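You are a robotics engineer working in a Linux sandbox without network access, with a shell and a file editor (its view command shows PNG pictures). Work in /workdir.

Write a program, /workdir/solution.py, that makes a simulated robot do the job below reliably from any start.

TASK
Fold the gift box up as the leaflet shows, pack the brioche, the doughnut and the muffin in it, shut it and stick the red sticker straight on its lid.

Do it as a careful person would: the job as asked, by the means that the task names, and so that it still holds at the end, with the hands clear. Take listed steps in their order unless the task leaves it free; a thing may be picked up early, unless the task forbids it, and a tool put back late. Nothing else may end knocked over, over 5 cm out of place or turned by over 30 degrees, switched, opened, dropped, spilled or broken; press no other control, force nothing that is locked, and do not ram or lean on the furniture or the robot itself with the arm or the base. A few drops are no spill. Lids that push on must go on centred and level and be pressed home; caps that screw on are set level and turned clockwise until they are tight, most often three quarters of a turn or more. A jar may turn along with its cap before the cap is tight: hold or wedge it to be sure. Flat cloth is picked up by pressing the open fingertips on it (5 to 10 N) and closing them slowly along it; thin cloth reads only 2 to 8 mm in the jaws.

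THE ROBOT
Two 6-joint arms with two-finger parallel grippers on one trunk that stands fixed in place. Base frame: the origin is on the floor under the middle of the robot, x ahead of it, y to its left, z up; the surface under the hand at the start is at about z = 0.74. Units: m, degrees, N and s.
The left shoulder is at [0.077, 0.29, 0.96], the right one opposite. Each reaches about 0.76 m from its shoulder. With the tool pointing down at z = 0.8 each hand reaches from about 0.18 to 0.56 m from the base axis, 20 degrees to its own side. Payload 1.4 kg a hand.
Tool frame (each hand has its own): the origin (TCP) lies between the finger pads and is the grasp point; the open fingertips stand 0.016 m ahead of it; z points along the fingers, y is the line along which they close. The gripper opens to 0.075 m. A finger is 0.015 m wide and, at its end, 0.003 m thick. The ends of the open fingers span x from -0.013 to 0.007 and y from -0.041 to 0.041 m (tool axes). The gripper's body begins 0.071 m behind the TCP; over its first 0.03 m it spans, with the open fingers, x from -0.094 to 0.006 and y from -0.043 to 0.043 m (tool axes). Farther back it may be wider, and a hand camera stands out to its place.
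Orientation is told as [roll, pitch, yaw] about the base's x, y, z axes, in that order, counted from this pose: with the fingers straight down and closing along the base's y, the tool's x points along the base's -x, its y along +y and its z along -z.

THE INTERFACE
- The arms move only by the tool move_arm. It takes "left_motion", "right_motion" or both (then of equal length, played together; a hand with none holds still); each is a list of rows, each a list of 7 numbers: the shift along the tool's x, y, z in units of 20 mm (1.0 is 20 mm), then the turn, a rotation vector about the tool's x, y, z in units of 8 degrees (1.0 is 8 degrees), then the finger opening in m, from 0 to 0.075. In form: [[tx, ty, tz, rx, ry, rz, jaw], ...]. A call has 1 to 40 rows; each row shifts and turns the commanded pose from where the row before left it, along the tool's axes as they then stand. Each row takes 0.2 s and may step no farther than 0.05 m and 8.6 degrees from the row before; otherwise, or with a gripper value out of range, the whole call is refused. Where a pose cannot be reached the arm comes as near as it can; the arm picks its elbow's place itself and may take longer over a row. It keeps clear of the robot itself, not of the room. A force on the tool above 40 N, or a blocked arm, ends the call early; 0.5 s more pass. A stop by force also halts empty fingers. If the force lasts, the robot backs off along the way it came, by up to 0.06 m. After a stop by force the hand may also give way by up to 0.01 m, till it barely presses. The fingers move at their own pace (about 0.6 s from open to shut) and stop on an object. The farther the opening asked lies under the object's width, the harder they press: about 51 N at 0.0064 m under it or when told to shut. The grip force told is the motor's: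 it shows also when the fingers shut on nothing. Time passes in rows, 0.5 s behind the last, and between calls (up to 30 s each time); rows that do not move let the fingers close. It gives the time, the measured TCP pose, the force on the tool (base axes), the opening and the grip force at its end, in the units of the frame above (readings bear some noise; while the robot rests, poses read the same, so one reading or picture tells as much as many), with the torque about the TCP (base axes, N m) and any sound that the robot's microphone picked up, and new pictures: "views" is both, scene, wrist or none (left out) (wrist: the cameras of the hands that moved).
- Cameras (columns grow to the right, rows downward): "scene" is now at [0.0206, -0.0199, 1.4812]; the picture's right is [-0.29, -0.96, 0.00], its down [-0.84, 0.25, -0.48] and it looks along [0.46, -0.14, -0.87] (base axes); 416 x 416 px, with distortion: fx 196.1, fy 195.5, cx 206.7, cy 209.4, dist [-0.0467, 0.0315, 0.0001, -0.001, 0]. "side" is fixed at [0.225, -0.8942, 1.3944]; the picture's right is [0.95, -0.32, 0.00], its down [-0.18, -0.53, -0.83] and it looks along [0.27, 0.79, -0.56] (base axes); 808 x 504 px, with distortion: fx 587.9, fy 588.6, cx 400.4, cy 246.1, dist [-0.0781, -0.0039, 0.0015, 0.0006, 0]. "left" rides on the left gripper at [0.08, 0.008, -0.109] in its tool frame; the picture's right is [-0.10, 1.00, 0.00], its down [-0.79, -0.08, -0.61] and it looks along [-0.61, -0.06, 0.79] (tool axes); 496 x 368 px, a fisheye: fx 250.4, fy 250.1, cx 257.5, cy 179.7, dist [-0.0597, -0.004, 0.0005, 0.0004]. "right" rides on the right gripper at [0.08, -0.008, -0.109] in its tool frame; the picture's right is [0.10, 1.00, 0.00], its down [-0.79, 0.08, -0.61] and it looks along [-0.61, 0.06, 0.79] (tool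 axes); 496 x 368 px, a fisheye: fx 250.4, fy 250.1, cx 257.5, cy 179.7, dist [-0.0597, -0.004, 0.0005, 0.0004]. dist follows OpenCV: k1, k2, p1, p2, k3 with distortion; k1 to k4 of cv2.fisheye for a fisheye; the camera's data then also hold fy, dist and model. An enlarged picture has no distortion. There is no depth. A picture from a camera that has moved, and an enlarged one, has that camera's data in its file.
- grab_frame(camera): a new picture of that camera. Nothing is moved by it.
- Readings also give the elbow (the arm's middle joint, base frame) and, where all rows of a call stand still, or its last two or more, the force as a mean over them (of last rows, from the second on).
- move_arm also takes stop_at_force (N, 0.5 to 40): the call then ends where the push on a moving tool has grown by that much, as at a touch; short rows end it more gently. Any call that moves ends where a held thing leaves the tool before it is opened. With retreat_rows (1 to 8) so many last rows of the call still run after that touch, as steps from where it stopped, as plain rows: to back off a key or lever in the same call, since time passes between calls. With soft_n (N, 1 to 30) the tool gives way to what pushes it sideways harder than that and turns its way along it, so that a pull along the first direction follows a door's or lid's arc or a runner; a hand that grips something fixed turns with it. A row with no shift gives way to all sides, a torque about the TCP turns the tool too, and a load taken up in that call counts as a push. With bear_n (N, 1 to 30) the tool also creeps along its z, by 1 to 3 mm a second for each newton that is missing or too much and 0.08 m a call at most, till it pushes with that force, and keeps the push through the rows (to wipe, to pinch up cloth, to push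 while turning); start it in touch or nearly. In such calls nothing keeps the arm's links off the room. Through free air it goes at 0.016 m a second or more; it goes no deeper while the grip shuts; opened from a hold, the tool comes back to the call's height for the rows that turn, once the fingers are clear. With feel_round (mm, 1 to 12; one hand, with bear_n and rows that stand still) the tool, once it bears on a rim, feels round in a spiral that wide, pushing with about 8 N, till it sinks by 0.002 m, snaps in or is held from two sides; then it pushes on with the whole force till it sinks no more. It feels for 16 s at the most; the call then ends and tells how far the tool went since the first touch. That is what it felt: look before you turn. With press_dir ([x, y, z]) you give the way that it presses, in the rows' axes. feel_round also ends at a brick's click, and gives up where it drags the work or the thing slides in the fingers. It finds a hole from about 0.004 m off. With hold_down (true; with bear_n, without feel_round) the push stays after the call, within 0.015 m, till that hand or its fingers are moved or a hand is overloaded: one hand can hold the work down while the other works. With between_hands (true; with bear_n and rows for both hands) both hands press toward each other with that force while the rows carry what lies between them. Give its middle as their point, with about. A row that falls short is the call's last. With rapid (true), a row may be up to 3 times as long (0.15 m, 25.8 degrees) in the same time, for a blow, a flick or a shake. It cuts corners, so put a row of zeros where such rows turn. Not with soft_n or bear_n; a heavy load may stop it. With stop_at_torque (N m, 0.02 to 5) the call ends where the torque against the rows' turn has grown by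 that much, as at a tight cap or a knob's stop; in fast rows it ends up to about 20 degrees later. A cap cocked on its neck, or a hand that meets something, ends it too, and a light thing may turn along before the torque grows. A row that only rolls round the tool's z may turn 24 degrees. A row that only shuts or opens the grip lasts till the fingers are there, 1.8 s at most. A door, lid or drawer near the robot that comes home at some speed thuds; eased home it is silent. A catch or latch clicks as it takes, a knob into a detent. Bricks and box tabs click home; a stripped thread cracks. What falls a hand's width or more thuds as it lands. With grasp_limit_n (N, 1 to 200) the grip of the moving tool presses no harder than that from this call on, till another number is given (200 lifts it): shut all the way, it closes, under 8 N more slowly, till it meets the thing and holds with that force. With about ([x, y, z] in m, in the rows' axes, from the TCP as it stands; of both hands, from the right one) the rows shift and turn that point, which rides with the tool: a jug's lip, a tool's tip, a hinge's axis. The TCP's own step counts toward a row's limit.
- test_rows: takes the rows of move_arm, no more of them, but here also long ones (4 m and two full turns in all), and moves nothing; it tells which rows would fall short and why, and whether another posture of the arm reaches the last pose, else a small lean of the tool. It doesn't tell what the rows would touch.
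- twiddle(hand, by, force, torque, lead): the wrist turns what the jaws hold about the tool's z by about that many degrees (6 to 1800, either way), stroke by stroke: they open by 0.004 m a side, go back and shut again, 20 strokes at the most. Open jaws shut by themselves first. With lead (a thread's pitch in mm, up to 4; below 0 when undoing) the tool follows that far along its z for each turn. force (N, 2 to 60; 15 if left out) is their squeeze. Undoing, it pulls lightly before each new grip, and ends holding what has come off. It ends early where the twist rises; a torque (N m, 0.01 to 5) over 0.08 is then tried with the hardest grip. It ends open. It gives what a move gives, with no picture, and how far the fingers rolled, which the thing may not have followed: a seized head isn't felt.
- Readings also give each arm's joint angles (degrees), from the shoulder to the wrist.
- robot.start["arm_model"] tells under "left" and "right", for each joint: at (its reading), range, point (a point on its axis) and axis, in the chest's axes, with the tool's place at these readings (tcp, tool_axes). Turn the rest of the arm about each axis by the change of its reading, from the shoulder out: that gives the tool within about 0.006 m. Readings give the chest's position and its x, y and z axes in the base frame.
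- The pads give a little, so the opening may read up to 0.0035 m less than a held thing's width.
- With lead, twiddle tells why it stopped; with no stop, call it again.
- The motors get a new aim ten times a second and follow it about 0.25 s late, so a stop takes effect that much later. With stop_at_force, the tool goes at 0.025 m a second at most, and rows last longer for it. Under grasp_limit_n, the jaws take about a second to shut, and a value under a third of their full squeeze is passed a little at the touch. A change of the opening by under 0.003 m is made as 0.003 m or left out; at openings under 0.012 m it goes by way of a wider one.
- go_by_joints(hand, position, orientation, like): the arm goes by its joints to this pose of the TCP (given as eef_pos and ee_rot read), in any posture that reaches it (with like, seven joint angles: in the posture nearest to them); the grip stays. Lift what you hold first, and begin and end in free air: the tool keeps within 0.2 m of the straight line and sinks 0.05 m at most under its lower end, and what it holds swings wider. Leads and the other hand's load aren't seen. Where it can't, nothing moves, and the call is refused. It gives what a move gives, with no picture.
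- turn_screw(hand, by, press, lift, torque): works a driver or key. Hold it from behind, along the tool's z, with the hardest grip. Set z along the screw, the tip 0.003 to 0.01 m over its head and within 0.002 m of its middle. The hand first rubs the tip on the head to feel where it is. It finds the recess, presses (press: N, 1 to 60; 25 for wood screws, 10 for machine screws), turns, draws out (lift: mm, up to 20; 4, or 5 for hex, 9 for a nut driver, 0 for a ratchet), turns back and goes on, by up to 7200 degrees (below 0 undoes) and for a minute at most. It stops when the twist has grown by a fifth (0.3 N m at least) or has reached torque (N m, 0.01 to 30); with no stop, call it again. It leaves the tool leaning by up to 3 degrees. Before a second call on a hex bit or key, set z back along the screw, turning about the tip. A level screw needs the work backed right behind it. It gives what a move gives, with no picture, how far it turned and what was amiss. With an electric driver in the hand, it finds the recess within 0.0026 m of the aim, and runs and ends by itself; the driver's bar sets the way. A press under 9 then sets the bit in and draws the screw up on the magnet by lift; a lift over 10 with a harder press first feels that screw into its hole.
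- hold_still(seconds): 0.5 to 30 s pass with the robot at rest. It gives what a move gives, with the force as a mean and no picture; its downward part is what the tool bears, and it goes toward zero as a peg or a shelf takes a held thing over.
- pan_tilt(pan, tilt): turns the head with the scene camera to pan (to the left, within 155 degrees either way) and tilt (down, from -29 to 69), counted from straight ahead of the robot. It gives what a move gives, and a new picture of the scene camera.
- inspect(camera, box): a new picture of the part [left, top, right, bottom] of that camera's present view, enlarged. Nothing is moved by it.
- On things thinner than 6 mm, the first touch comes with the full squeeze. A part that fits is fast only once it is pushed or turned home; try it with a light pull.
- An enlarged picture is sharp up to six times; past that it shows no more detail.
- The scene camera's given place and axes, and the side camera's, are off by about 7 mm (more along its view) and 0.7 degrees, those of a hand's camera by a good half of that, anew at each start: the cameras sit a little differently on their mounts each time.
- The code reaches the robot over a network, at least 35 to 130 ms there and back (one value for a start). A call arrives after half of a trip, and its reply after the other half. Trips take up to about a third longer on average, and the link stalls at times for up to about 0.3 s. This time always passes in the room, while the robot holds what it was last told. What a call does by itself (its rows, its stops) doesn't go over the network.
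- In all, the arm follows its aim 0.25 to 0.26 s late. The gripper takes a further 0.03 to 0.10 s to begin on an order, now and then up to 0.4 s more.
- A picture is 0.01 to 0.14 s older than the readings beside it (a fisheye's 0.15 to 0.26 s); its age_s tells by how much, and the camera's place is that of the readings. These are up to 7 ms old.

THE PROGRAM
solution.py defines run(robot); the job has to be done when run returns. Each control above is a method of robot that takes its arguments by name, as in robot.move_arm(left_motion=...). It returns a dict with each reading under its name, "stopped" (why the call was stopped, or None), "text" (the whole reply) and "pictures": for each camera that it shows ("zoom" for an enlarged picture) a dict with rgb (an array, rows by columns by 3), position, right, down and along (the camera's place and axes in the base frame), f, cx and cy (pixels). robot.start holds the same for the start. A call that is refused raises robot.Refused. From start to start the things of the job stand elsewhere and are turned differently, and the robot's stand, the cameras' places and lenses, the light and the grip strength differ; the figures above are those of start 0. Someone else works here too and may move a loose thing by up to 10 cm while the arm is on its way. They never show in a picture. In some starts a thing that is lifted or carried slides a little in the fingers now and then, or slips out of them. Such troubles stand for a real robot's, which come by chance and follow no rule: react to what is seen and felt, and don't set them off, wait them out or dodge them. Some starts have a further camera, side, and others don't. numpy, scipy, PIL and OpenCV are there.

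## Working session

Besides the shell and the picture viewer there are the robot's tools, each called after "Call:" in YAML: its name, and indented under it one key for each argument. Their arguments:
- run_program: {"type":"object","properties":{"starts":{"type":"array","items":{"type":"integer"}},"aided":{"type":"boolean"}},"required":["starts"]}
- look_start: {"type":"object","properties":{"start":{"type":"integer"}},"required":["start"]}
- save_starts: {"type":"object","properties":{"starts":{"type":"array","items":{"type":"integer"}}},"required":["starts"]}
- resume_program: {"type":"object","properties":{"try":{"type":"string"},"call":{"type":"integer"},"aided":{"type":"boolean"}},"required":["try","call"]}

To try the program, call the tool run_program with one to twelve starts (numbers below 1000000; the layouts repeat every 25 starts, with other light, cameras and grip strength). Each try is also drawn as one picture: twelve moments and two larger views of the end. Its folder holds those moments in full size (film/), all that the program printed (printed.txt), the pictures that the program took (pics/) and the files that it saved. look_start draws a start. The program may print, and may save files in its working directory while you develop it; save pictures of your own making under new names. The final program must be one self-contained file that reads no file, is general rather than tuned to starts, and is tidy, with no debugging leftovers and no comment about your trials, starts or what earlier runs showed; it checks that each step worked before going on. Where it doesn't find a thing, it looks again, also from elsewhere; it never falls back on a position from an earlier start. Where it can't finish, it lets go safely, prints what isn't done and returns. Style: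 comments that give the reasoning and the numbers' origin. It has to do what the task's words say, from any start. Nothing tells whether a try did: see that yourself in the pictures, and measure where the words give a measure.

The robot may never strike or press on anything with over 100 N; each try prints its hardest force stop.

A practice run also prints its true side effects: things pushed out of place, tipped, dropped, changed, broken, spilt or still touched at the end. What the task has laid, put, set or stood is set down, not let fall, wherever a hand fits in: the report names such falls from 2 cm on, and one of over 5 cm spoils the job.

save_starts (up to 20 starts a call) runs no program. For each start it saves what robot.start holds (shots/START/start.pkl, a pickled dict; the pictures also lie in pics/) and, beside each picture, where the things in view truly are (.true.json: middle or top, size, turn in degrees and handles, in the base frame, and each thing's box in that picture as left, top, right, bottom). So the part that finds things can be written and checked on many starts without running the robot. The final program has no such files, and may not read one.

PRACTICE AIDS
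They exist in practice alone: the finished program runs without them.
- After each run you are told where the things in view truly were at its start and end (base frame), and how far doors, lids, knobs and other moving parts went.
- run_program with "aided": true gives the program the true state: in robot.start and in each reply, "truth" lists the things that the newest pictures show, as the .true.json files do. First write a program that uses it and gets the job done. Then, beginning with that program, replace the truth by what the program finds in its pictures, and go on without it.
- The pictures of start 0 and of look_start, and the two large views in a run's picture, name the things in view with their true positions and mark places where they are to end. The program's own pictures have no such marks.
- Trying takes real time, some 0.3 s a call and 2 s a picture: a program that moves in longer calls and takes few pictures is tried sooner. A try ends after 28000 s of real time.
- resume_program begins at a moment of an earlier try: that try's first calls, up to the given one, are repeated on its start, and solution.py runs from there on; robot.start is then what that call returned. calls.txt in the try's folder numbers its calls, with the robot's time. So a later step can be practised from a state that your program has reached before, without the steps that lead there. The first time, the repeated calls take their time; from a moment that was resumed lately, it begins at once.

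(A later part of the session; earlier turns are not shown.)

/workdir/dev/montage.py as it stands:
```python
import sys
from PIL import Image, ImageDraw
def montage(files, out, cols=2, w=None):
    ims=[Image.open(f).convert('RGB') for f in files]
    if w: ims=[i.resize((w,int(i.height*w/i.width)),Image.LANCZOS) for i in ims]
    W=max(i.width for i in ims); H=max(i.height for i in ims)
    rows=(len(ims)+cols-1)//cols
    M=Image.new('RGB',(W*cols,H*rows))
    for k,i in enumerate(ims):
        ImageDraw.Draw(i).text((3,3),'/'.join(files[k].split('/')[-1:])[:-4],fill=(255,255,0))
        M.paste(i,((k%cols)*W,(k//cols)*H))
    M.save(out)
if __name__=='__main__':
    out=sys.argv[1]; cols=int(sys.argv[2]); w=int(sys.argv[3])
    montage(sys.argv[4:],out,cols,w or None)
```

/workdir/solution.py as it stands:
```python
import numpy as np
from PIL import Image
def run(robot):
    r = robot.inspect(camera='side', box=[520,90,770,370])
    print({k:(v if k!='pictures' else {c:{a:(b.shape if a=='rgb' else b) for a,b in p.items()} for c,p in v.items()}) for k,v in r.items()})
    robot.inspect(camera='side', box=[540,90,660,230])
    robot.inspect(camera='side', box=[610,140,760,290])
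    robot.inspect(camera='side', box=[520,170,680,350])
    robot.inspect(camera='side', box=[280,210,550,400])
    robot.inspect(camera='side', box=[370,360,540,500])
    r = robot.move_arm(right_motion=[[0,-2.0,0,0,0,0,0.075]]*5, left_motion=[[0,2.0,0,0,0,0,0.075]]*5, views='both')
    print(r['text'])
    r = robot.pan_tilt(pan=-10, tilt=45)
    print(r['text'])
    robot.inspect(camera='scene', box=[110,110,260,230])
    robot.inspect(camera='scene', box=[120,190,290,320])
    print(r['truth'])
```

View /workdir/dev/m.png

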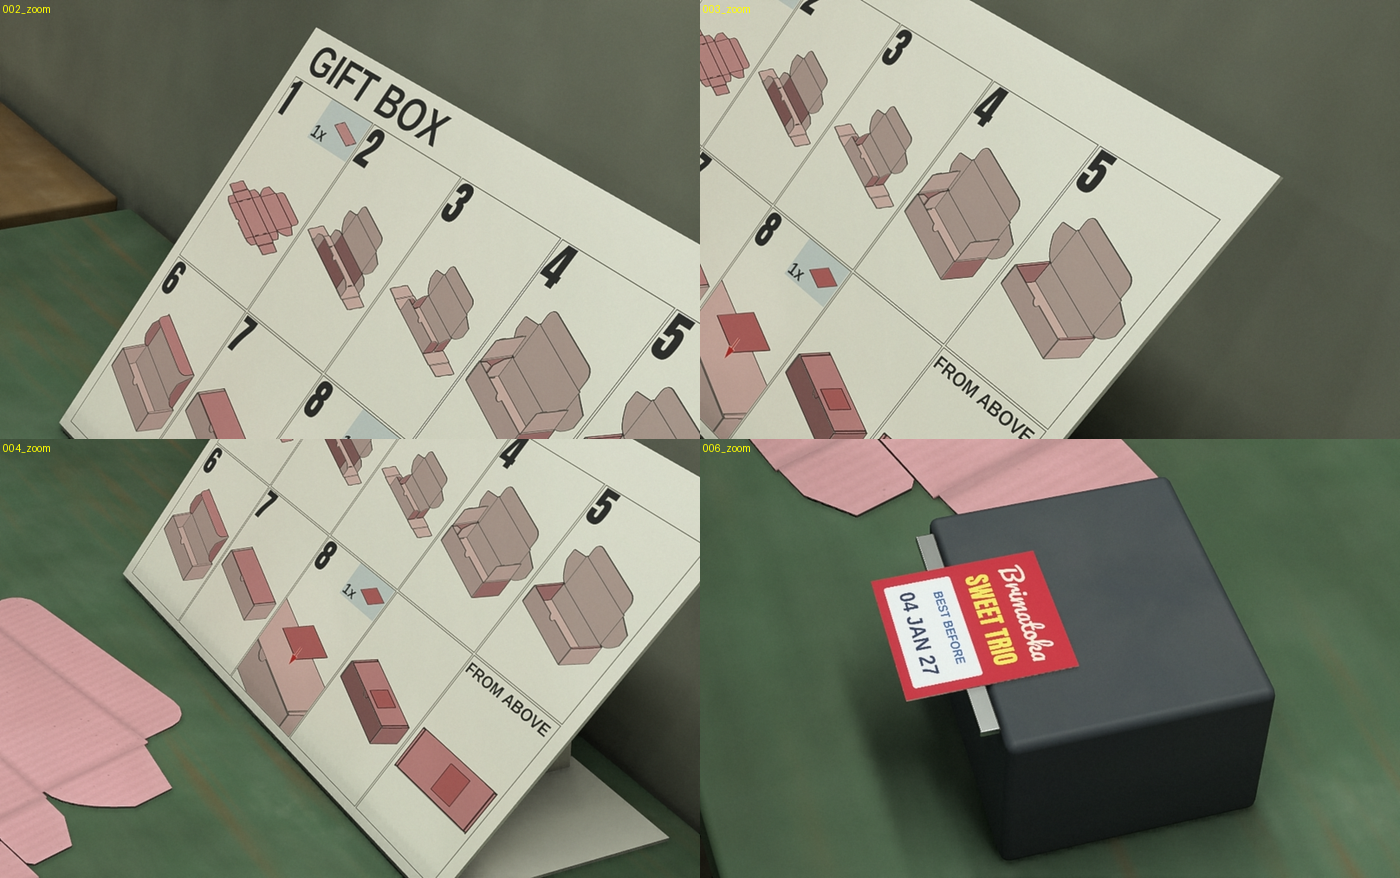

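```bash
cd /workdir; python3 - <<'E'
import json,glob,pickle
import numpy as np
for s in range(25):
    T={}
    for f in glob.glob(f'shots/{s}/pics/*.true.json'):
        for t in json.load(open(f))['things']: T[t['name']]=t
    st=pickle.load(open(f'shots/{s}/start.pkl','rb'))
    b=T.get('gift box')
    o=f"{s:2d} side={'side' in st['pictures']} box {b['centre']} {b['size']} yaw {b['yaw']} in {T.get('gift box inside',{}).get('size')}"
    for n in T:
        if not n.startswith('gift box'):
            t=T[n]; o+=f"\n      {n} {t.get('centre')} {t.get('size','')} {t.get('yaw','')} {t.get('top_z','')}" if n in('red sticker','label feeder') else f" | {n} {t.get('centre')}"
    print(o)
E
```

```text
 0 side=True box [0.453, -0.144, 0.741] [0.231, 0.104, 0.002] yaw -75.0 in [0.192, 0.078] | brioche [0.395, 0.195, 0.757] | doughnut [0.486, 0.196, 0.758] | muffin [0.575, 0.192, 0.758]
      red sticker [0.411, -0.456, 0.815] [0.06, 0.07, 0.0] -96.0 
 1 side=True box [0.389, -0.061, 0.741] [0.231, 0.104, 0.002] yaw -171.0 in [0.192, 0.078] | brioche [0.245, 0.195, 0.757] | doughnut [0.336, 0.196, 0.758] | muffin [0.425, 0.192, 0.758]
      red sticker [0.218, -0.483, 0.815] [0.06, 0.07, 0.0] -98.0 
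      label feeder [0.265, -0.49, 0.777] [0.12, 0.118, 0.075] -98.0  | cocoa bun packet [0.305, -0.74, 0.819]
 2 side=True box [0.283, -0.051, 0.741] [0.231, 0.104, 0.002] yaw -112.0 in [0.192, 0.078] | brioche [0.245, 0.245, 0.757] | doughnut [0.336, 0.246, 0.758] | muffin [0.425, 0.242, 0.758]
      red sticker [0.235, -0.383, 0.815] [0.06, 0.07, 0.0] -119.0 
      label feeder [0.277, -0.406, 0.777] [0.12, 0.118, 0.075] -119.0  | cocoa bun packet [0.305, -0.69, 0.819] | sugared bun packet [0.395, -0.69, 0.819] | golden bun packet [0.485, -0.69, 0.819]
 3 side=True box [0.348, 0.002, 0.741] [0.231, 0.104, 0.002] yaw 8.0 in [0.192, 0.078] | brioche [0.245, 0.295, 0.757] | doughnut [0.336, 0.296, 0.758] | muffin [0.425, 0.292, 0.758]
      red sticker [0.285, -0.377, 0.815] [0.06, 0.07, 0.0] -86.0 
      label feeder [0.333, -0.374, 0.777] [0.12, 0.118, 0.075] -86.0  | cocoa bun packet [0.305, -0.64, 0.819] | sugared bun packet [0.395, -0.64, 0.819]
 4 side=True box [0.366, -0.069, 0.741] [0.231, 0.104, 0.002] yaw -77.0 in [0.192, 0.078] | brioche [0.295, 0.195, 0.757] | doughnut [0.386, 0.196, 0.758] | muffin [0.475, 0.192, 0.758]
      red sticker [0.267, -0.427, 0.815] [0.06, 0.07, 0.0] -104.0 
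      label feeder [0.314, -0.438, 0.777] [0.12, 0.118, 0.075] -104.0  | cocoa bun packet [0.355, -0.74, 0.819]
 5 side=True box [0.292, -0.029, 0.741] [0.231, 0.104, 0.002] yaw -114.0 in [0.192, 0.078] | brioche [0.245, 0.295, 0.757] | doughnut [0.336, 0.296, 0.758] | muffin [0.425, 0.292, 0.758]
      red sticker [0.399, -0.402, 0.815] [0.06, 0.07, 0.0] -66.0 
      label feeder [0.443, -0.383, 0.777] [0.12, 0.118, 0.075] -66.0  | cocoa bun packet [0.305, -0.64, 0.819] | sugared bun packet [0.395, -0.64, 0.819]
 6 side=True box [0.443, -0.08, 0.741] [0.231, 0.104, 0.002] yaw -80.0 in [0.192, 0.078] | brioche [0.345, 0.195, 0.757] | doughnut [0.436, 0.196, 0.758] | muffin [0.525, 0.192, 0.758]
      red sticker [0.502, -0.349, 0.815] [0.06, 0.07, 0.0] -129.0 
      label feeder [0.539, -0.379, 0.777] [0.12, 0.118, 0.075] -129.0  | cocoa bun packet [0.405, -0.74, 0.819]
 7 side=True box [0.316, -0.031, 0.741] [0.231, 0.104, 0.002] yaw -139.0 in [0.192, 0.078] | brioche [0.245, 0.195, 0.757] | doughnut [0.336, 0.196, 0.758] | muffin [0.425, 0.192, 0.758]
      red sticker [0.429, -0.406, 0.815] [0.06, 0.07, 0.0] -129.0 
      label feeder [0.466, -0.437, 0.777] [0.12, 0.118, 0.075] -129.0 
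 8 side=True box [0.447, -0.003, 0.741] [0.231, 0.104, 0.002] yaw -161.0 in [0.192, 0.078] | brioche [0.295, 0.245, 0.757] | doughnut [0.386, 0.246, 0.758] | muffin [0.475, 0.242, 0.758]
      red sticker [0.474, -0.385, 0.815] [0.06, 0.07, 0.0] -127.0 
      label feeder [0.512, -0.414, 0.777] [0.12, 0.118, 0.075] -127.0  | cocoa bun packet [0.355, -0.69, 0.819] | sugared bun packet [0.445, -0.69, 0.819] | green label clip [0.26, -0.745, 0.777]
 9 side=True box [0.466, 0.171, 0.741] [0.231, 0.104, 0.002] yaw -139.0 in [0.192, 0.078] | brioche [0.345, 0.345, 0.757] | doughnut [0.436, 0.346, 0.758] | muffin [0.524, 0.338, 0.76]
      red sticker [0.467, -0.347, 0.815] [0.06, 0.07, 0.0] -61.0 
      label feeder [0.509, -0.324, 0.777] [0.12, 0.118, 0.075] -61.0  | cocoa bun packet [0.405, -0.59, 0.819] | green label clip [0.31, -0.645, 0.777] | sugared bun packet [0.495, -0.59, 0.819]
10 side=True box [0.417, 0.034, 0.741] [0.231, 0.104, 0.002] yaw -82.0 in [0.192, 0.078] | brioche [0.345, 0.295, 0.757] | doughnut [0.436, 0.296, 0.758] | muffin [0.525, 0.292, 0.758]
      red sticker [0.527, -0.259, 0.815] [0.06, 0.07, 0.0] -93.0  | cocoa bun packet [0.405, -0.64, 0.819] | green label clip [0.31, -0.695, 0.777]
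11 side=True box [0.482, -0.107, 0.741] [0.231, 0.104, 0.002] yaw -91.0 in [0.192, 0.078] | brioche [0.395, 0.195, 0.757] | doughnut [0.486, 0.196, 0.758] | muffin [0.575, 0.192, 0.758]
      red sticker [0.468, -0.466, 0.815] [0.06, 0.07, 0.0] -123.0 
      label feeder [0.508, -0.492, 0.777] [0.12, 0.118, 0.075] -123.0  | cocoa bun packet [0.455, -0.74, 0.819]
12 side=True box [0.288, -0.14, 0.741] [0.231, 0.104, 0.002] yaw -78.0 in [0.192, 0.078] | brioche [0.245, 0.145, 0.757] | doughnut [0.336, 0.146, 0.758] | muffin [0.425, 0.142, 0.758]
      red sticker [0.374, -0.492, 0.815] [0.06, 0.07, 0.0] -103.0 
13 side=True box [0.405, -0.119, 0.741] [0.231, 0.104, 0.002] yaw -118.0 in [0.192, 0.078] | brioche [0.345, 0.245, 0.757] | doughnut [0.436, 0.246, 0.758] | muffin [0.525, 0.242, 0.758]
      red sticker [0.328, -0.447, 0.815] [0.06, 0.07, 0.0] -60.0 
      label feeder [0.37, -0.424, 0.777] [0.12, 0.118, 0.075] -60.0  | cocoa bun packet [0.405, -0.69, 0.819]
14 side=True box [0.403, 0.035, 0.741] [0.231, 0.104, 0.002] yaw -70.0 in [0.192, 0.078] | brioche [0.345, 0.345, 0.757] | doughnut [0.436, 0.346, 0.758] | muffin [0.525, 0.342, 0.758]
      red sticker [0.524, -0.257, 0.815] [0.06, 0.07, 0.0] -73.0  | cocoa bun packet [0.405, -0.59, 0.819] | green label clip [0.31, -0.645, 0.777] | sugared bun packet [0.495, -0.59, 0.819]
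15 side=True box [0.464, -0.205, 0.741] [0.231, 0.104, 0.002] yaw -120.0 in [0.192, 0.078] | brioche [0.395, 0.145, 0.757] | doughnut [0.486, 0.146, 0.758] | muffin [0.575, 0.142, 0.758]
      red sticker [0.352, -0.507, 0.815] [0.06, 0.07, 0.0] -78.0 
      label feeder [0.399, -0.497, 0.777] [0.12, 0.118, 0.075] -78.0 
16 side=True box [0.356, 0.003, 0.741] [0.231, 0.104, 0.002] yaw -102.0 in [0.192, 0.078] | brioche [0.345, 0.345, 0.757] | doughnut [0.436, 0.346, 0.758] | muffin [0.525, 0.342, 0.758]
      red sticker [0.307, -0.347, 0.815] [0.06, 0.07, 0.0] -66.0 
      label feeder [0.351, -0.328, 0.777] [0.12, 0.118, 0.075] -66.0  | cocoa bun packet [0.405, -0.59, 0.819] | green label clip [0.31, -0.645, 0.777] | sugared bun packet [0.495, -0.59, 0.819]
17 side=True box [0.411, -0.009, 0.741] [0.231, 0.104, 0.002] yaw -72.0 in [0.192, 0.078] | brioche [0.345, 0.245, 0.757] | doughnut [0.436, 0.246, 0.758] | muffin [0.525, 0.242, 0.758]
      red sticker [0.496, -0.321, 0.815] [0.06, 0.07, 0.0] -111.0 
18 side=True box [0.347, -0.084, 0.741] [0.231, 0.104, 0.002] yaw -59.0 in [0.192, 0.078] | brioche [0.295, 0.195, 0.757] | doughnut [0.386, 0.196, 0.758] | muffin [0.475, 0.192, 0.758]
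      red sticker [0.473, -0.453, 0.815] [0.06, 0.07, 0.0] -110.0  | cocoa bun packet [0.355, -0.74, 0.819]
      label feeder [0.518, -0.469, 0.777] [0.12, 0.118, 0.075] -110.0  | sugared bun packet [0.445, -0.74, 0.819]
19 side=True box [0.394, -0.132, 0.741] [0.231, 0.104, 0.002] yaw -24.0 in [0.192, 0.078] | brioche [0.295, 0.195, 0.757] | doughnut [0.386, 0.196, 0.758] | muffin [0.475, 0.192, 0.758]
      red sticker [0.302, -0.383, 0.815] [0.06, 0.07, 0.0] -71.0 
      label feeder [0.348, -0.367, 0.777] [0.12, 0.118, 0.075] -71.0 
20 side=True box [0.346, -0.069, 0.741] [0.231, 0.104, 0.002] yaw -39.0 in [0.192, 0.078] | brioche [0.295, 0.195, 0.757] | doughnut [0.386, 0.196, 0.758] | muffin [0.475, 0.192, 0.758]
      red sticker [0.269, -0.365, 0.815] [0.06, 0.07, 0.0] -73.0 
21 side=True box [0.389, -0.005, 0.741] [0.231, 0.104, 0.002] yaw -88.0 in [0.192, 0.078] | brioche [0.395, 0.295, 0.757] | doughnut [0.486, 0.296, 0.758] | muffin [0.575, 0.292, 0.758]
      red sticker [0.529, -0.349, 0.815] [0.06, 0.07, 0.0] -90.0  | cocoa bun packet [0.455, -0.64, 0.819] | green label clip [0.36, -0.695, 0.777]
22 side=True box [0.377, 0.016, 0.741] [0.231, 0.104, 0.002] yaw -90.0 in [0.192, 0.078] | brioche [0.395, 0.245, 0.757] | doughnut [0.486, 0.246, 0.758] | muffin [0.575, 0.242, 0.758]
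      red sticker [0.497, -0.392, 0.815] [0.06, 0.07, 0.0] -74.0 
      label feeder [0.543, -0.379, 0.777] [0.12, 0.118, 0.075] -74.0  | cocoa bun packet [0.455, -0.69, 0.819]
23 side=True box [0.417, 0.08, 0.741] [0.231, 0.104, 0.002] yaw 55.0 in [0.192, 0.078] | brioche [0.293, 0.292, 0.759] | doughnut [0.383, 0.293, 0.761] | muffin [0.475, 0.292, 0.758]
      red sticker [0.348, -0.281, 0.815] [0.06, 0.07, 0.0] -97.0 
      label feeder [0.396, -0.286, 0.777] [0.12, 0.118, 0.075] -97.0  | cocoa bun packet [0.355, -0.64, 0.819]
24 side=True box [0.465, -0.012, 0.741] [0.231, 0.104, 0.002] yaw -96.0 in [0.192, 0.078] | brioche [0.445, 0.195, 0.757] | doughnut [0.536, 0.196, 0.758] | muffin [0.625, 0.192, 0.758]
      red sticker [0.569, -0.365, 0.815] [0.06, 0.07, 0.0] -104.0 
```

```bash
cd /workdir; python3 - <<'E'
import pickle
from PIL import Image, ImageDraw
M=Image.new('RGB',(5*330,5*250))
for s in range(25):
    st=pickle.load(open(f'shots/{s}/start.pkl','rb'))
    im=Image.fromarray(st['pictures']['scene']['rgb']).crop((43,50,373,300))
    ImageDraw.Draw(im).text((3,3),str(s),fill=(255,255,0))
    M.paste(im,((s%5)*330,(s//5)*250))
M.save('dev/m.png')
E
```

```text
(no output)
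```

View /workdir/dev/m.png

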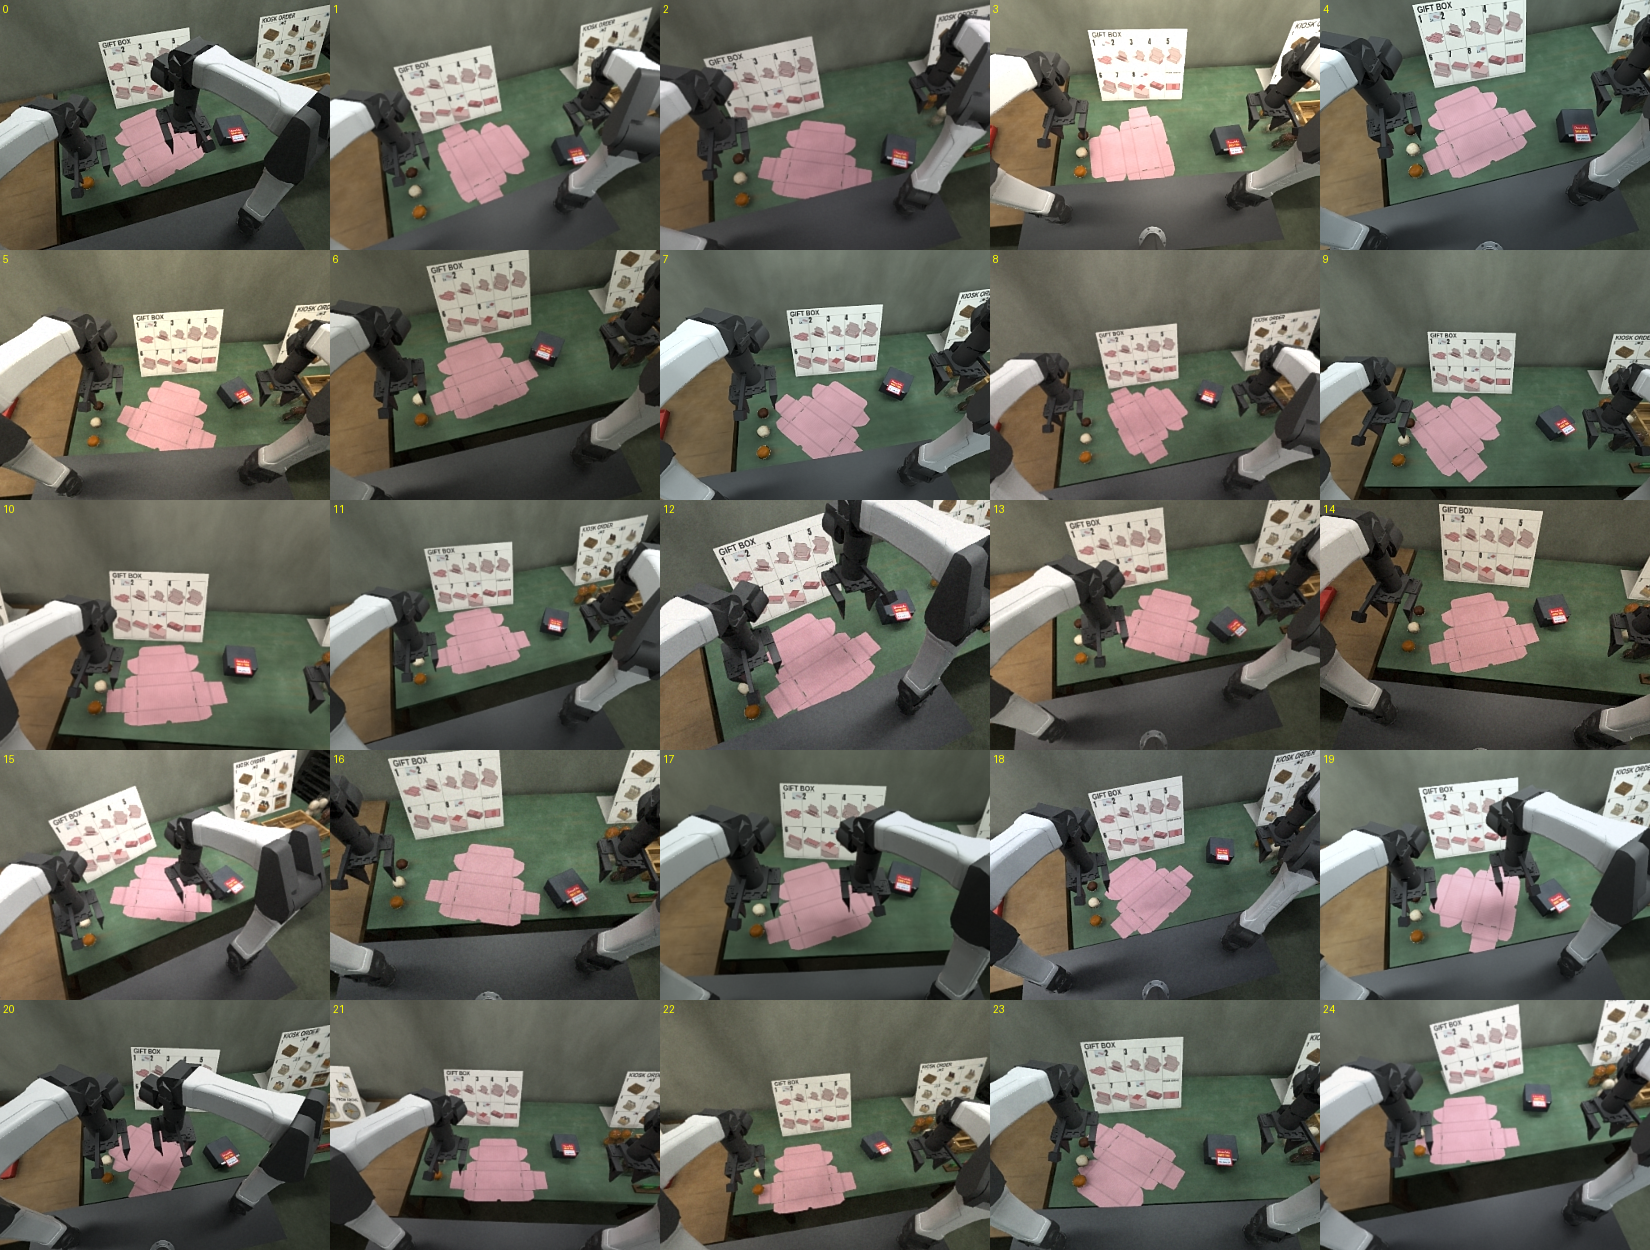

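```bash
cd /workdir; cat > dev/lib0.py <<'E'
import time, pickle
import numpy as np, cv2
from scipy.spatial.transform import Rotation as Rot
np.set_printoptions(precision=4, suppress=True, linewidth=160)
R0=np.diag([-1.,1.,-1.])
def A(*v): return np.array(v,float)
def unit(v): v=np.asarray(v,float); return v/np.linalg.norm(v)
def rot(axis,deg): return Rot.from_rotvec(unit(axis)*np.radians(deg)).as_matrix()
def rpy(r,p,y): return Rot.from_euler('xyz',[r,p,y],degrees=True).as_matrix()@R0
def to_rpy(R): return Rot.from_matrix(R@R0).as_euler('xyz',degrees=True)
class Bot:
    def __init__(s,robot):
        s.robot=robot; s.last=robot.start; s.log=[]
        s.cmd={h:s.pose(h) for h in('left','right')}
        s.jaw={h:s.last[h+'_gripper_width'] for h in('left','right')}
    def pose(s,h): return A(*s.last[h+'_eef_pos']), rpy(*s.last[h+'_ee_rot'])
    def show(s,h,tag=''):
        r=s.last; p,R=s.pose(h)
        print(tag,h[0],'t',r['clock'],'p',p,'rot',r[h+'_ee_rot'],'d',np.round((p-s.cmd[h][0])*1000,1),'F',r[h+'_contact_force'],'w',r[h+'_gripper_width'],'stop',r['stopped'])
    def rows(s,h,wps,step=0.03,turn=8):
        p,R=s.cmd[h]; out=[]
        for (p1,R1,j) in wps:
            rv=Rot.from_matrix(R.T@R1).as_rotvec()
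            n=max(1,int(np.ceil(max(np.linalg.norm(p1-p)/step,np.degrees(np.linalg.norm(rv))/turn)-1e-6)))
            d=(p1-p)/n
            for k in range(n):
                out.append([*(R.T@d/0.02),*(np.degrees(rv)/n/8),j]); R=R@Rot.from_rotvec(rv/n).as_matrix()
            p=p1
        return [[float(x) for x in r] for r in out],(p,R)
    def go(s,h,p=None,R=None,jaw=None,step=0.03,turn=8,**kw):
        p=s.cmd[h][0] if p is None else A(*p); R=s.cmd[h][1] if R is None else R
        if jaw is not None: s.jaw[h]=jaw
        rows,end=s.rows(h,[(p,R,s.jaw[h])],step,turn)
        for i in range(0,len(rows),40):
            s.last=s.robot.move_arm(**{h+'_motion':rows[i:i+40]},**kw)
        s.cmd[h]=end
        return s.last
E
cat > dev/e1.py <<'E'
def run(robot):
    import os
    print(os.getcwd(), os.listdir('.'))
    b=Bot(robot); t0=time.time()
    b.go('left',[0.3,0.35,1.0],rpy(0,0,0)); b.show('left')
    h='right'
    b.go(h,[0.33,-0.25,0.85],rpy(0,0,0)); b.show(h)
    for i in range(3): b.go(h); b.show(h,'zero')
    robot.inspect(camera='side',box=[200,100,440,400])
    b.go(h,jaw=0.0); b.go(h); b.show(h,'closed')
    robot.grab_frame(camera='right')
    b.go(h,[0.42,-0.30,0.85],rpy(0,0,0)); b.show(h)
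    robot.inspect(camera='side',box=[330,200,490,360])
    b.go(h,[0.42,-0.30,0.85],rpy(0,0,60),jaw=0.03); b.show(h)
    robot.inspect(camera='side',box=[330,200,490,360])
    b.go(h,[0.453,-0.144,0.80],rpy(0,0,0),jaw=0.0); b.show(h)
    for z in [0.775,0.77,0.765,0.76,0.757,0.754,0.751,0.748,0.745,0.74]:
        b.go(h,[0.453,-0.144,z]); b.show(h,str(z))
    for i in range(3): b.go(h); b.show(h,'zero')
    print(b.last['text'])
    for y in [-0.134,-0.124,-0.114,-0.104]:
        b.go(h,[0.453,y,0.74],step=0.005); b.show(h,str(y))
    r=robot.grab_frame(camera='side'); print(r['truth'][0])
    b.go(h,[0.453,-0.104,0.80]); b.show(h)
    print(time.time()-t0)
E
cat dev/lib0.py dev/e1.py > solution.py
```

```text
(no output)
```

Call:
run_program:
  starts: [0]
  aided: true

```text
start 0: the program ran to its end; ended at 31 s after 33 calls; force stops 0; side effects: none; picture: runs/004_start0/film.png
truly, at the start (base frame, m): gift box middle [0.453, -0.144, 0.741], turned -75.0 degrees; brioche middle [0.395, 0.195, 0.757]; gift box inside top [0.457, -0.143, 0.742], turned -75.0 degrees; doughnut middle [0.486, 0.196, 0.758]; muffin middle [0.575, 0.192, 0.758]; red sticker middle [0.411, -0.456, 0.815], turned -96.0 degrees; gift box left inner wall middle [0.402, 0.054, 0.741], turned to 0.0 degrees (shut 90.0, open 0.0); gift box left wall top middle [0.409, 0.025, 0.741], turned to 0.0 degrees (shut 90.0, open 0.0); gift box left front ear middle [0.343, -0.032, 0.741], turned to -0.0 degrees (shut 90.0, open 0.0); gift box left outer wall middle [0.417, -0.004, 0.741], turned to 0.0 degrees (shut 90.0, open 0.0); gift box front wall middle [0.376, -0.164, 0.741], turned to 0.0 degrees (shut 90.0, open 0.0); gift box left back ear middle [0.495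, 0.008, 0.741], turned to 0.0 degrees (shut 90.0, open 0.0); gift box right front ear middle [0.411, -0.295, 0.741], turned to -0.0 degrees (shut 90.0, open 0.0); gift box left lid wing middle [0.576, 0.021, 0.741], turned to 0.0 degrees (shut 90.0, open 0.0); gift box right outer wall middle [0.489, -0.283, 0.741], turned to 0.0 degrees (shut 90.0, open 0.0); gift box back wall middle [0.53, -0.123, 0.741], turned to -0.0 degrees (shut 90.0, open 0.0)
truly, at the end (base frame, m): gift box middle [0.454, -0.125, 0.741], turned -76.0 degrees; brioche middle [0.395, 0.195, 0.757]; gift box inside top [0.458, -0.124, 0.742], turned -76.0 degrees; doughnut middle [0.486, 0.196, 0.758]; muffin middle [0.575, 0.192, 0.758]; red sticker middle [0.411, -0.456, 0.815], turned -96.0 degrees; gift box back wall middle [0.532, -0.105, 0.741], turned to 0.0 degrees (shut 90.0, open 0.0); gift box front wall middle [0.377, -0.144, 0.741], turned to 0.0 degrees (shut 90.0, open 0.0); gift box left outer wall middle [0.419, 0.015, 0.741], turned to 0.0 degrees (shut 90.0, open 0.0); gift box left back ear middle [0.497, 0.026, 0.741], turned to 0.0 degrees (shut 90.0, open 0.0); gift box left front ear middle [0.345, -0.012, 0.741], turned to 0.0 degrees (shut 90.0, open 0.0); gift box lid middle [0.608, -0.086, 0.741], turned to -0.0 degrees (shut 90.0, open 0.0); gift box right outer wall middle [0.489, -0.264, 0.741], turned to 0.0 degrees (shut 90.0, open 0.0); gift box left wall top middle [0.412, 0.044, 0.741], turned to 0.0 degrees (shut 90.0, open 0.0); gift box right back ear middle [0.563, -0.237, 0.741], turned to 0.0 degrees (shut 90.0, open 0.0); gift box right front ear middle [0.411, -0.276, 0.741], turned to 0.0 degrees (shut 90.0, open 0.0)
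truly, parts that move: gift box left inner wall turns from 90 (shut) to 0 (open) degrees: 0 at the start, 0 to 0 on the way, 0 at the end; gift box left wall top turns from 90 (shut) to 0 (open) degrees: 0 at the start, 0 to 0 on the way, 0 at the end; gift box left front ear turns from 90 (shut) to 0 (open) degrees: -0 at the start, -0 to -0 on the way, 0 at the end; gift box left outer wall turns from 90 (shut) to 0 (open) degrees: 0 at the start, 0 to 0 on the way, 0 at the end; gift box front wall turns from 90 (shut) to 0 (open) degrees: 0 at the start, 0 to 0 on the way, 0 at the end; gift box left back ear turns from 90 (shut) to 0 (open) degrees: 0 at the start, 0 to 0 on the way, 0 at the end; gift box right front ear turns from 90 (shut) to 0 (open) degrees: -0 at the start, -0 to -0 on the way, 0 at the end; gift box left lid wing turns from 90 (shut) to 0 (open) degrees: 0 at the start, 0 to 0 on the way, 0 at the end
[1.5 1.  4.4] F [0.0, -0.3, 1.4] w 0.0 stop None
0.751 r t 20.8 p [ 0.4549 -0.1435  0.7584] rot [0.1, -0.3, 0.1] d [1.9 0.5 7.4] F [1.0, -0.8, 1.2] w 0.0 stop None
0.748 r t 21.6 p [ 0.4549 -0.1436  0.7575] rot [0.1, -0.3, 0.1] d [1.9 0.4 9.5] F [-0.2, -1.0, 1.8] w 0.0 stop None
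0.745 r t 22.4 p [ 0.4549 -0.1435  0.7573] rot [0.1, -0.3, 0.1] d [ 1.9  0.5 12.3] F [-0.8, -0.4, 3.9] w 0.0 stop None
0.74 r t 23.2 p [ 0.455  -0.1439  0.7569] rot [0.1, -0.3, 0.1] d [ 2.   0.1 16.9] F [-1.0, -1.1, 7.0] w 0.0 stop None
zero r t 24.0 p [ 0.4549 -0.1436  0.7571] rot [0.1, -0.3, 0.1] d [ 1.9  0.4 17.1] F [-0.3, -0.2, 6.7] w 0.0 stop None
zero r t 24.8 p [ 0.4549 -0.1437  0.7571] rot [0.1, -0.3, 0.1] d [ 1.9  0.3 17.1] F [0.1, -0.4, 7.4] w 0.0 stop None
zero r t 25.6 p [ 0.4549 -0.1436  0.7571] rot [0.1, -0.3, 0.1] d [ 1.9  0.4 17.1] F [-0.3, 0.2, 6.6] w 0.0 stop None
clock: 25.6
left_eef_pos: [0.3001, 0.3504, 1.0023]
left_ee_rot: [0.4, 0.0, 0.0]
left_contact_force: [0.0, 1.1, -0.2]
left_mean force: [-0.2, -0.43, -0.34]
left_ft_torque: [0.0, 0.0, 0.0]
left_gripper_width: 0.075
left_grasp_force: 0.0
left_joint angles: [-9.8, 3.6, 0.0, 95.8, 80.5, 90.4, -9.8]
left_elbow: [0.096, 0.306, 1.2231]
right_eef_pos: [0.4549, -0.1436, 0.7571]
right_ee_rot: [0.1, -0.3, 0.1]
right_contact_force: [-0.3, 0.2, 6.6]
right_mean force: [-0.69, -0.31, 6.5]
right_ft_torque: [0.0, -0.01, -0.01]
right_gripper_width: 0.0
right_grasp_force: 39.2
right_joint angles: [19.6, 55.7, 0.0, 74.1, 49.9, 90.0, 19.5]
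right_elbow: [0.284, -0.2201, 1.109]
right joints allow a turn about the tool's z of: [100.0, -140.0]
chest position: [-0.0001, -0.0, 0.96]
chest axes: [[1.0, 0.0, 0.0001], [0.0, 1.0, 0.0], [-0.0001, 0.0, 1.0]]
head pan, tilt: [-16.6, 61.0]
-0.134 r t 26.6 p [ 0.4546 -0.1419  0.7571] rot [-0.5, 0.1, -0.1] d [ 1.6 -7.9 17.1] F [-1.3, -2.4, 5.8] w 0.0 stop None
-0.124 r t 27.6 p [ 0.455  -0.137   0.7574] rot [-1.6, 0.0, -0.1] d [  2.  -13.   17.4] F [-2.2, -2.0, 4.4] w 0.0 stop None
-0.114 r t 28.6 p [ 0.4562 -0.1273  0.7572] rot [-2.0, 0.0, -0.1] d [  3.2 -13.3  17.2] F [-0.7, -2.6, 5.6] w 0.0 stop None
-0.104 r t 29.6 p [ 0.457  -0.1168  0.7576] rot [-2.0, -0.3, 0.0] d [  4.  -12.8  17.6] F [-0.6, -2.0, 4.1] w 0.0 stop None
{'name': 'gift box', 'centre': [0.454, -0.125, 0.741], 'size': [0.231, 0.104, 0.002], 'yaw': -76.0, 'tilt': 0, 'foot_top_z': [0.74, 0.742]}
 r t 30.7 p [ 0.4536 -0.1081  0.7953] rot [-1.1, 0.2, 0.4] d [ 0.6 -4.1 -4.7] F [0.8, -0.3, 0.1] w 0.0 stop None
38.03342127799988
```

```bash
cd /workdir; d=$(ls -d runs/* | tail -1); cat $d/printed.txt | cut -c1-220; ls $d/pics
```

```text
/workdir/runs/004_start0 ['.link', 'solution.py', 'printed.txt', 'pics']
 l t 2.2 p [0.2998 0.3503 1.0021] rot [0.4, 0.1, -0.1] d [-0.2  0.3  2.1] F [-1.1, -0.9, -0.9] w 0.075 stop None
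 r t 4.2 p [ 0.3306 -0.2496  0.8527] rot [0.2, -0.2, 0.0] d [0.6 0.4 2.7] F [-0.5, 1.2, 0.0] w 0.075 stop None
zero r t 5.0 p [ 0.3304 -0.2495  0.8528] rot [0.2, -0.2, -0.1] d [0.4 0.5 2.8] F [0.3, 0.6, 0.3] w 0.075 stop None
zero r t 5.8 p [ 0.3304 -0.2495  0.8528] rot [0.2, -0.2, -0.1] d [0.4 0.5 2.8] F [0.9, -0.1, -0.1] w 0.075 stop None
zero r t 6.6 p [ 0.3304 -0.2496  0.8528] rot [0.2, -0.2, -0.1] d [0.4 0.4 2.8] F [-0.3, -1.0, 0.9] w 0.075 stop None
closed r t 8.9 p [ 0.3301 -0.2495  0.8512] rot [0.2, -0.1, 0.0] d [0.1 0.5 1.2] F [-0.4, 1.2, 0.2] w 0.0 stop None
 r t 10.4 p [ 0.4189 -0.2985  0.8493] rot [0.0, -0.3, -0.1] d [-1.1  1.5 -0.7] F [-2.8, -0.2, 0.3] w 0.0 stop None
 r t 12.7 p [ 0.4192 -0.2997  0.8487] rot [0.5, 0.4, 59.5] d [-0.8  0.3 -1.3] F [-2.2, -0.4, 0.6] w 0.03 stop None
 r t 15.1 p [ 0.4547 -0.1453  0.8016] rot [0.1, -0.3, 0.2] d [ 1.7 -1.3  1.6] F [0.3, 1.0, -0.4] w 0.0 stop None
0.775 r t 15.8 p [ 0.4533 -0.1445  0.7764] rot [0.1, -0.2, 0.1] d [ 0.3 -0.5  1.4] F [-0.7, 0.4, 0.1] w 0.0 stop None
0.77 r t 16.6 p [ 0.4533 -0.1437  0.7721] rot [0.1, -0.1, 0.1] d [0.3 0.3 2.1] F [-0.8, -0.2, 0.4] w 0.0 stop None
0.765 r t 17.4 p [ 0.4539 -0.1439  0.7679] rot [0.1, -0.2, 0.1] d [0.9 0.1 2.9] F [0.0, -0.5, 0.3] w 0.0 stop None
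0.76 r t 18.4 p [ 0.4543 -0.144   0.7639] rot [0.1, -0.3, 0.1] d [1.3 0.  3.9] F [0.5, 0.8, 0.8] w 0.0 stop None
0.757 r t 19.1 p [ 0.4541 -0.1442  0.7607] rot [0.1, -0.1, 0.1] d [ 1.1 -0.2  3.7] F [-0.5, -1.0, 0.1] w 0.0 stop None
0.754 r t 20.0 p [ 0.4545 -0.143   0.7584] rot [0.1, -0.3, 0.1] d [1.5 1.  4.4] F [0.0, -0.3, 1.4] w 0.0 stop None
0.751 r t 20.8 p [ 0.4549 -0.1435  0.7584] rot [0.1, -0.3, 0.1] d [1.9 0.5 7.4] F [1.0, -0.8, 1.2] w 0.0 stop None
0.748 r t 21.6 p [ 0.4549 -0.1436  0.7575] rot [0.1, -0.3, 0.1] d [1.9 0.4 9.5] F [-0.2, -1.0, 1.8] w 0.0 stop None
0.745 r t 22.4 p [ 0.4549 -0.1435  0.7573] rot [0.1, -0.3, 0.1] d [ 1.9  0.5 12.3] F [-0.8, -0.4, 3.9] w 0.0 stop None
0.74 r t 23.2 p [ 0.455  -0.1439  0.7569] rot [0.1, -0.3, 0.1] d [ 2.   0.1 16.9] F [-1.0, -1.1, 7.0] w 0.0 stop None
zero r t 24.0 p [ 0.4549 -0.1436  0.7571] rot [0.1, -0.3, 0.1] d [ 1.9  0.4 17.1] F [-0.3, -0.2, 6.7] w 0.0 stop None
zero r t 24.8 p [ 0.4549 -0.1437  0.7571] rot [0.1, -0.3, 0.1] d [ 1.9  0.3 17.1] F [0.1, -0.4, 7.4] w 0.0 stop None
zero r t 25.6 p [ 0.4549 -0.1436  0.7571] rot [0.1, -0.3, 0.1] d [ 1.9  0.4 17.1] F [-0.3, 0.2, 6.6] w 0.0 stop None
clock: 25.6
left_eef_pos: [0.3001, 0.3504, 1.0023]
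left_ee_rot: [0.4, 0.0, 0.0]
left_contact_force: [0.0, 1.1, -0.2]
left_mean force: [-0.2, -0.43, -0.34]
left_ft_torque: [0.0, 0.0, 0.0]
left_gripper_width: 0.075
left_grasp_force: 0.0
left_joint angles: [-9.8, 3.6, 0.0, 95.8, 80.5, 90.4, -9.8]
left_elbow: [0.096, 0.306, 1.2231]
right_eef_pos: [0.4549, -0.1436, 0.7571]
right_ee_rot: [0.1, -0.3, 0.1]
right_contact_force: [-0.3, 0.2, 6.6]
right_mean force: [-0.69, -0.31, 6.5]
right_ft_torque: [0.0, -0.01, -0.01]
right_gripper_width: 0.0
right_grasp_force: 39.2
right_joint angles: [19.6, 55.7, 0.0, 74.1, 49.9, 90.0, 19.5]
right_elbow: [0.284, -0.2201, 1.109]
right joints allow a turn about the tool's z of: [100.0, -140.0]
chest position: [-0.0001, -0.0, 0.96]
chest axes: [[1.0, 0.0, 0.0001], [0.0, 1.0, 0.0], [-0.0001, 0.0, 1.0]]
head pan, tilt: [-16.6, 61.0]
-0.134 r t 26.6 p [ 0.4546 -0.1419  0.7571] rot [-0.5, 0.1, -0.1] d [ 1.6 -7.9 17.1] F [-1.3, -2.4, 5.8] w 0.0 stop None
-0.124 r t 27.6 p [ 0.455  -0.137   0.7574] rot [-1.6, 0.0, -0.1] d [  2.  -13.   17.4] F [-2.2, -2.0, 4.4] w 0.0 stop None
-0.114 r t 28.6 p [ 0.4562 -0.1273  0.7572] rot [-2.0, 0.0, -0.1] d [  3.2 -13.3  17.2] F [-0.7, -2.6, 5.6] w 0.0 stop None
-0.104 r t 29.6 p [ 0.457  -0.1168  0.7576] rot [-2.0, -0.3, 0.0] d [  4.  -12.8  17.6] F [-0.6, -2.0, 4.1] w 0.0 stop None
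{'name': 'gift box', 'centre': [0.454, -0.125, 0.741], 'size': [0.231, 0.104, 0.002], 'yaw': -76.0, 'tilt': 0, 'foot_top_z': [0.74, 0.742]}
 r t 30.7 p [ 0.4536 -0.1081  0.7953] rot [-1.1, 0.2, 0.4] d [ 0.6 -4.1 -4.7] F [0.8, -0.3, 0.1] w 0.0 stop None
38.03342127799988
000_left.json
000_left.png
000_right.json
000_right.png
000_scene.json
000_scene.png
000_side.json
000_side.png
007_zoom.json
007_zoom.png
010_right.json
010_right.png
013_zoom.json
013_zoom.png
015_zoom.json
015_zoom.png
037_side.json
037_side.png
```

```bash
cd /workdir; d=runs/004_start0/pics; python3 dev/montage.py dev/m.png 2 700 $d/007_zoom.png $d/013_zoom.png $d/015_zoom.png $d/010_right.png
```

```text
(no output)
```

View /workdir/dev/m.png

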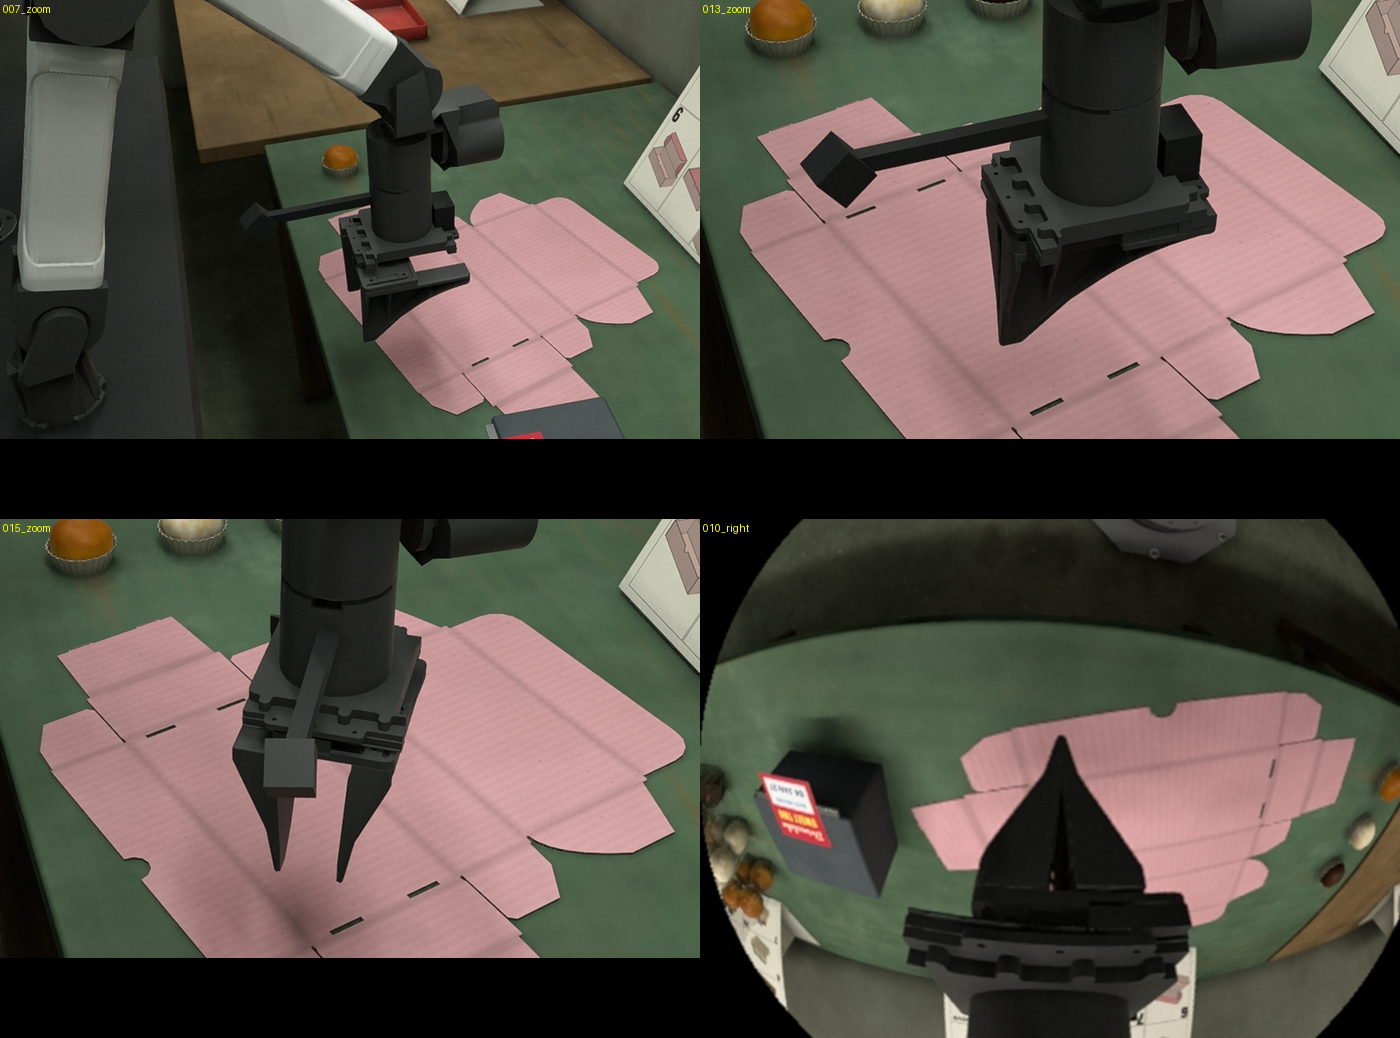

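```bash
cd /workdir; cat >> dev/lib0.py <<'E'
import builtins
_LOG=open('log.txt','w')
def print(*a,**k):
    builtins.print(*a,**k,file=_LOG); _LOG.flush()
def project(cam,P):
    P=np.asarray(P,float); d=P-cam['position']
    x,y,z=d@A(*cam['right']),d@A(*cam['down']),d@A(*cam['along'])
    k=cam.get('dist')
    if k is None: u,v=x/z,y/z
    elif cam['model']=='fisheye':
        r=np.hypot(x,y)+1e-12; t=np.arctan2(r,z); t2=t*t
        s=t*(1+t2*(k[0]+t2*(k[1]+t2*(k[2]+t2*k[3]))))/r; u,v=x*s,y*s
    else:
        a,b=x/z,y/z; r2=a*a+b*b; s=1+r2*(k[0]+r2*(k[1]+r2*k[4]))
        u=a*s+2*k[2]*a*b+k[3]*(r2+2*a*a); v=b*s+k[2]*(r2+2*b*b)+2*k[3]*a*b
    return np.stack([cam['f']*u+cam['cx'],cam.get('fy',cam['f'])*v+cam['cy']],-1)
def zoom(robot,cam,name,P,half):
    u,v=project(cam,P); return robot.inspect(camera=name,box=[int(u-half),int(v-half),int(u+half),int(v+half)])
E
cat > dev/e2.py <<'E'
def run(robot):
    b=Bot(robot)
    b.go('left',[0.28,0.42,1.0],rpy(0,0,0)); b.go('right',[0.28,-0.42,1.0],rpy(0,0,0))
    r=robot.pan_tilt(pan=0,tilt=64); cam=r['pictures']['scene']
    c=[t for t in r['truth'] if t['name']=='gift box'][0]; C=A(*c['centre']); print(c)
    zoom(robot,cam,'scene',C+[0.06,0,0],65)
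    for dx in [0.0,0.15]:
        for dy in [0.14,0,-0.14]:
            zoom(robot,cam,'scene',C+[dx,dy,0],35)
    # finger profile
    P=A(0.33,-0.10,1.10)
    v=unit(P-cam['position']); 
    # tool y along the view, tool z to the left
    z=unit(np.cross(v,[1,0,0])); z=z if z[1]>0 else -z
    for name,R in [('y',np.stack([np.cross(v,z),v,z],1)),('x',np.stack([-v,np.cross(z,-v),z],1))]:
        if name=='y' and R[0,0]>0: R=R@rot([0,0,1],180)
        b.go('right',P+[0,-0.1,-0.05],R,jaw=0.0); b.go('right',P,R); b.show('right',name)
        print(b.last['right_joint angles'])
        zoom(robot,cam,'scene',P-0.06*z,55)
        zoom(robot,cam,'scene',P-0.02*z,35)
        b.go('right',jaw=0.04); b.go('right')
        zoom(robot,cam,'scene',P-0.02*z,35)
        b.show('right',name)
E
cat dev/lib0.py dev/e2.py > solution.py
```

```text
(no output)
```

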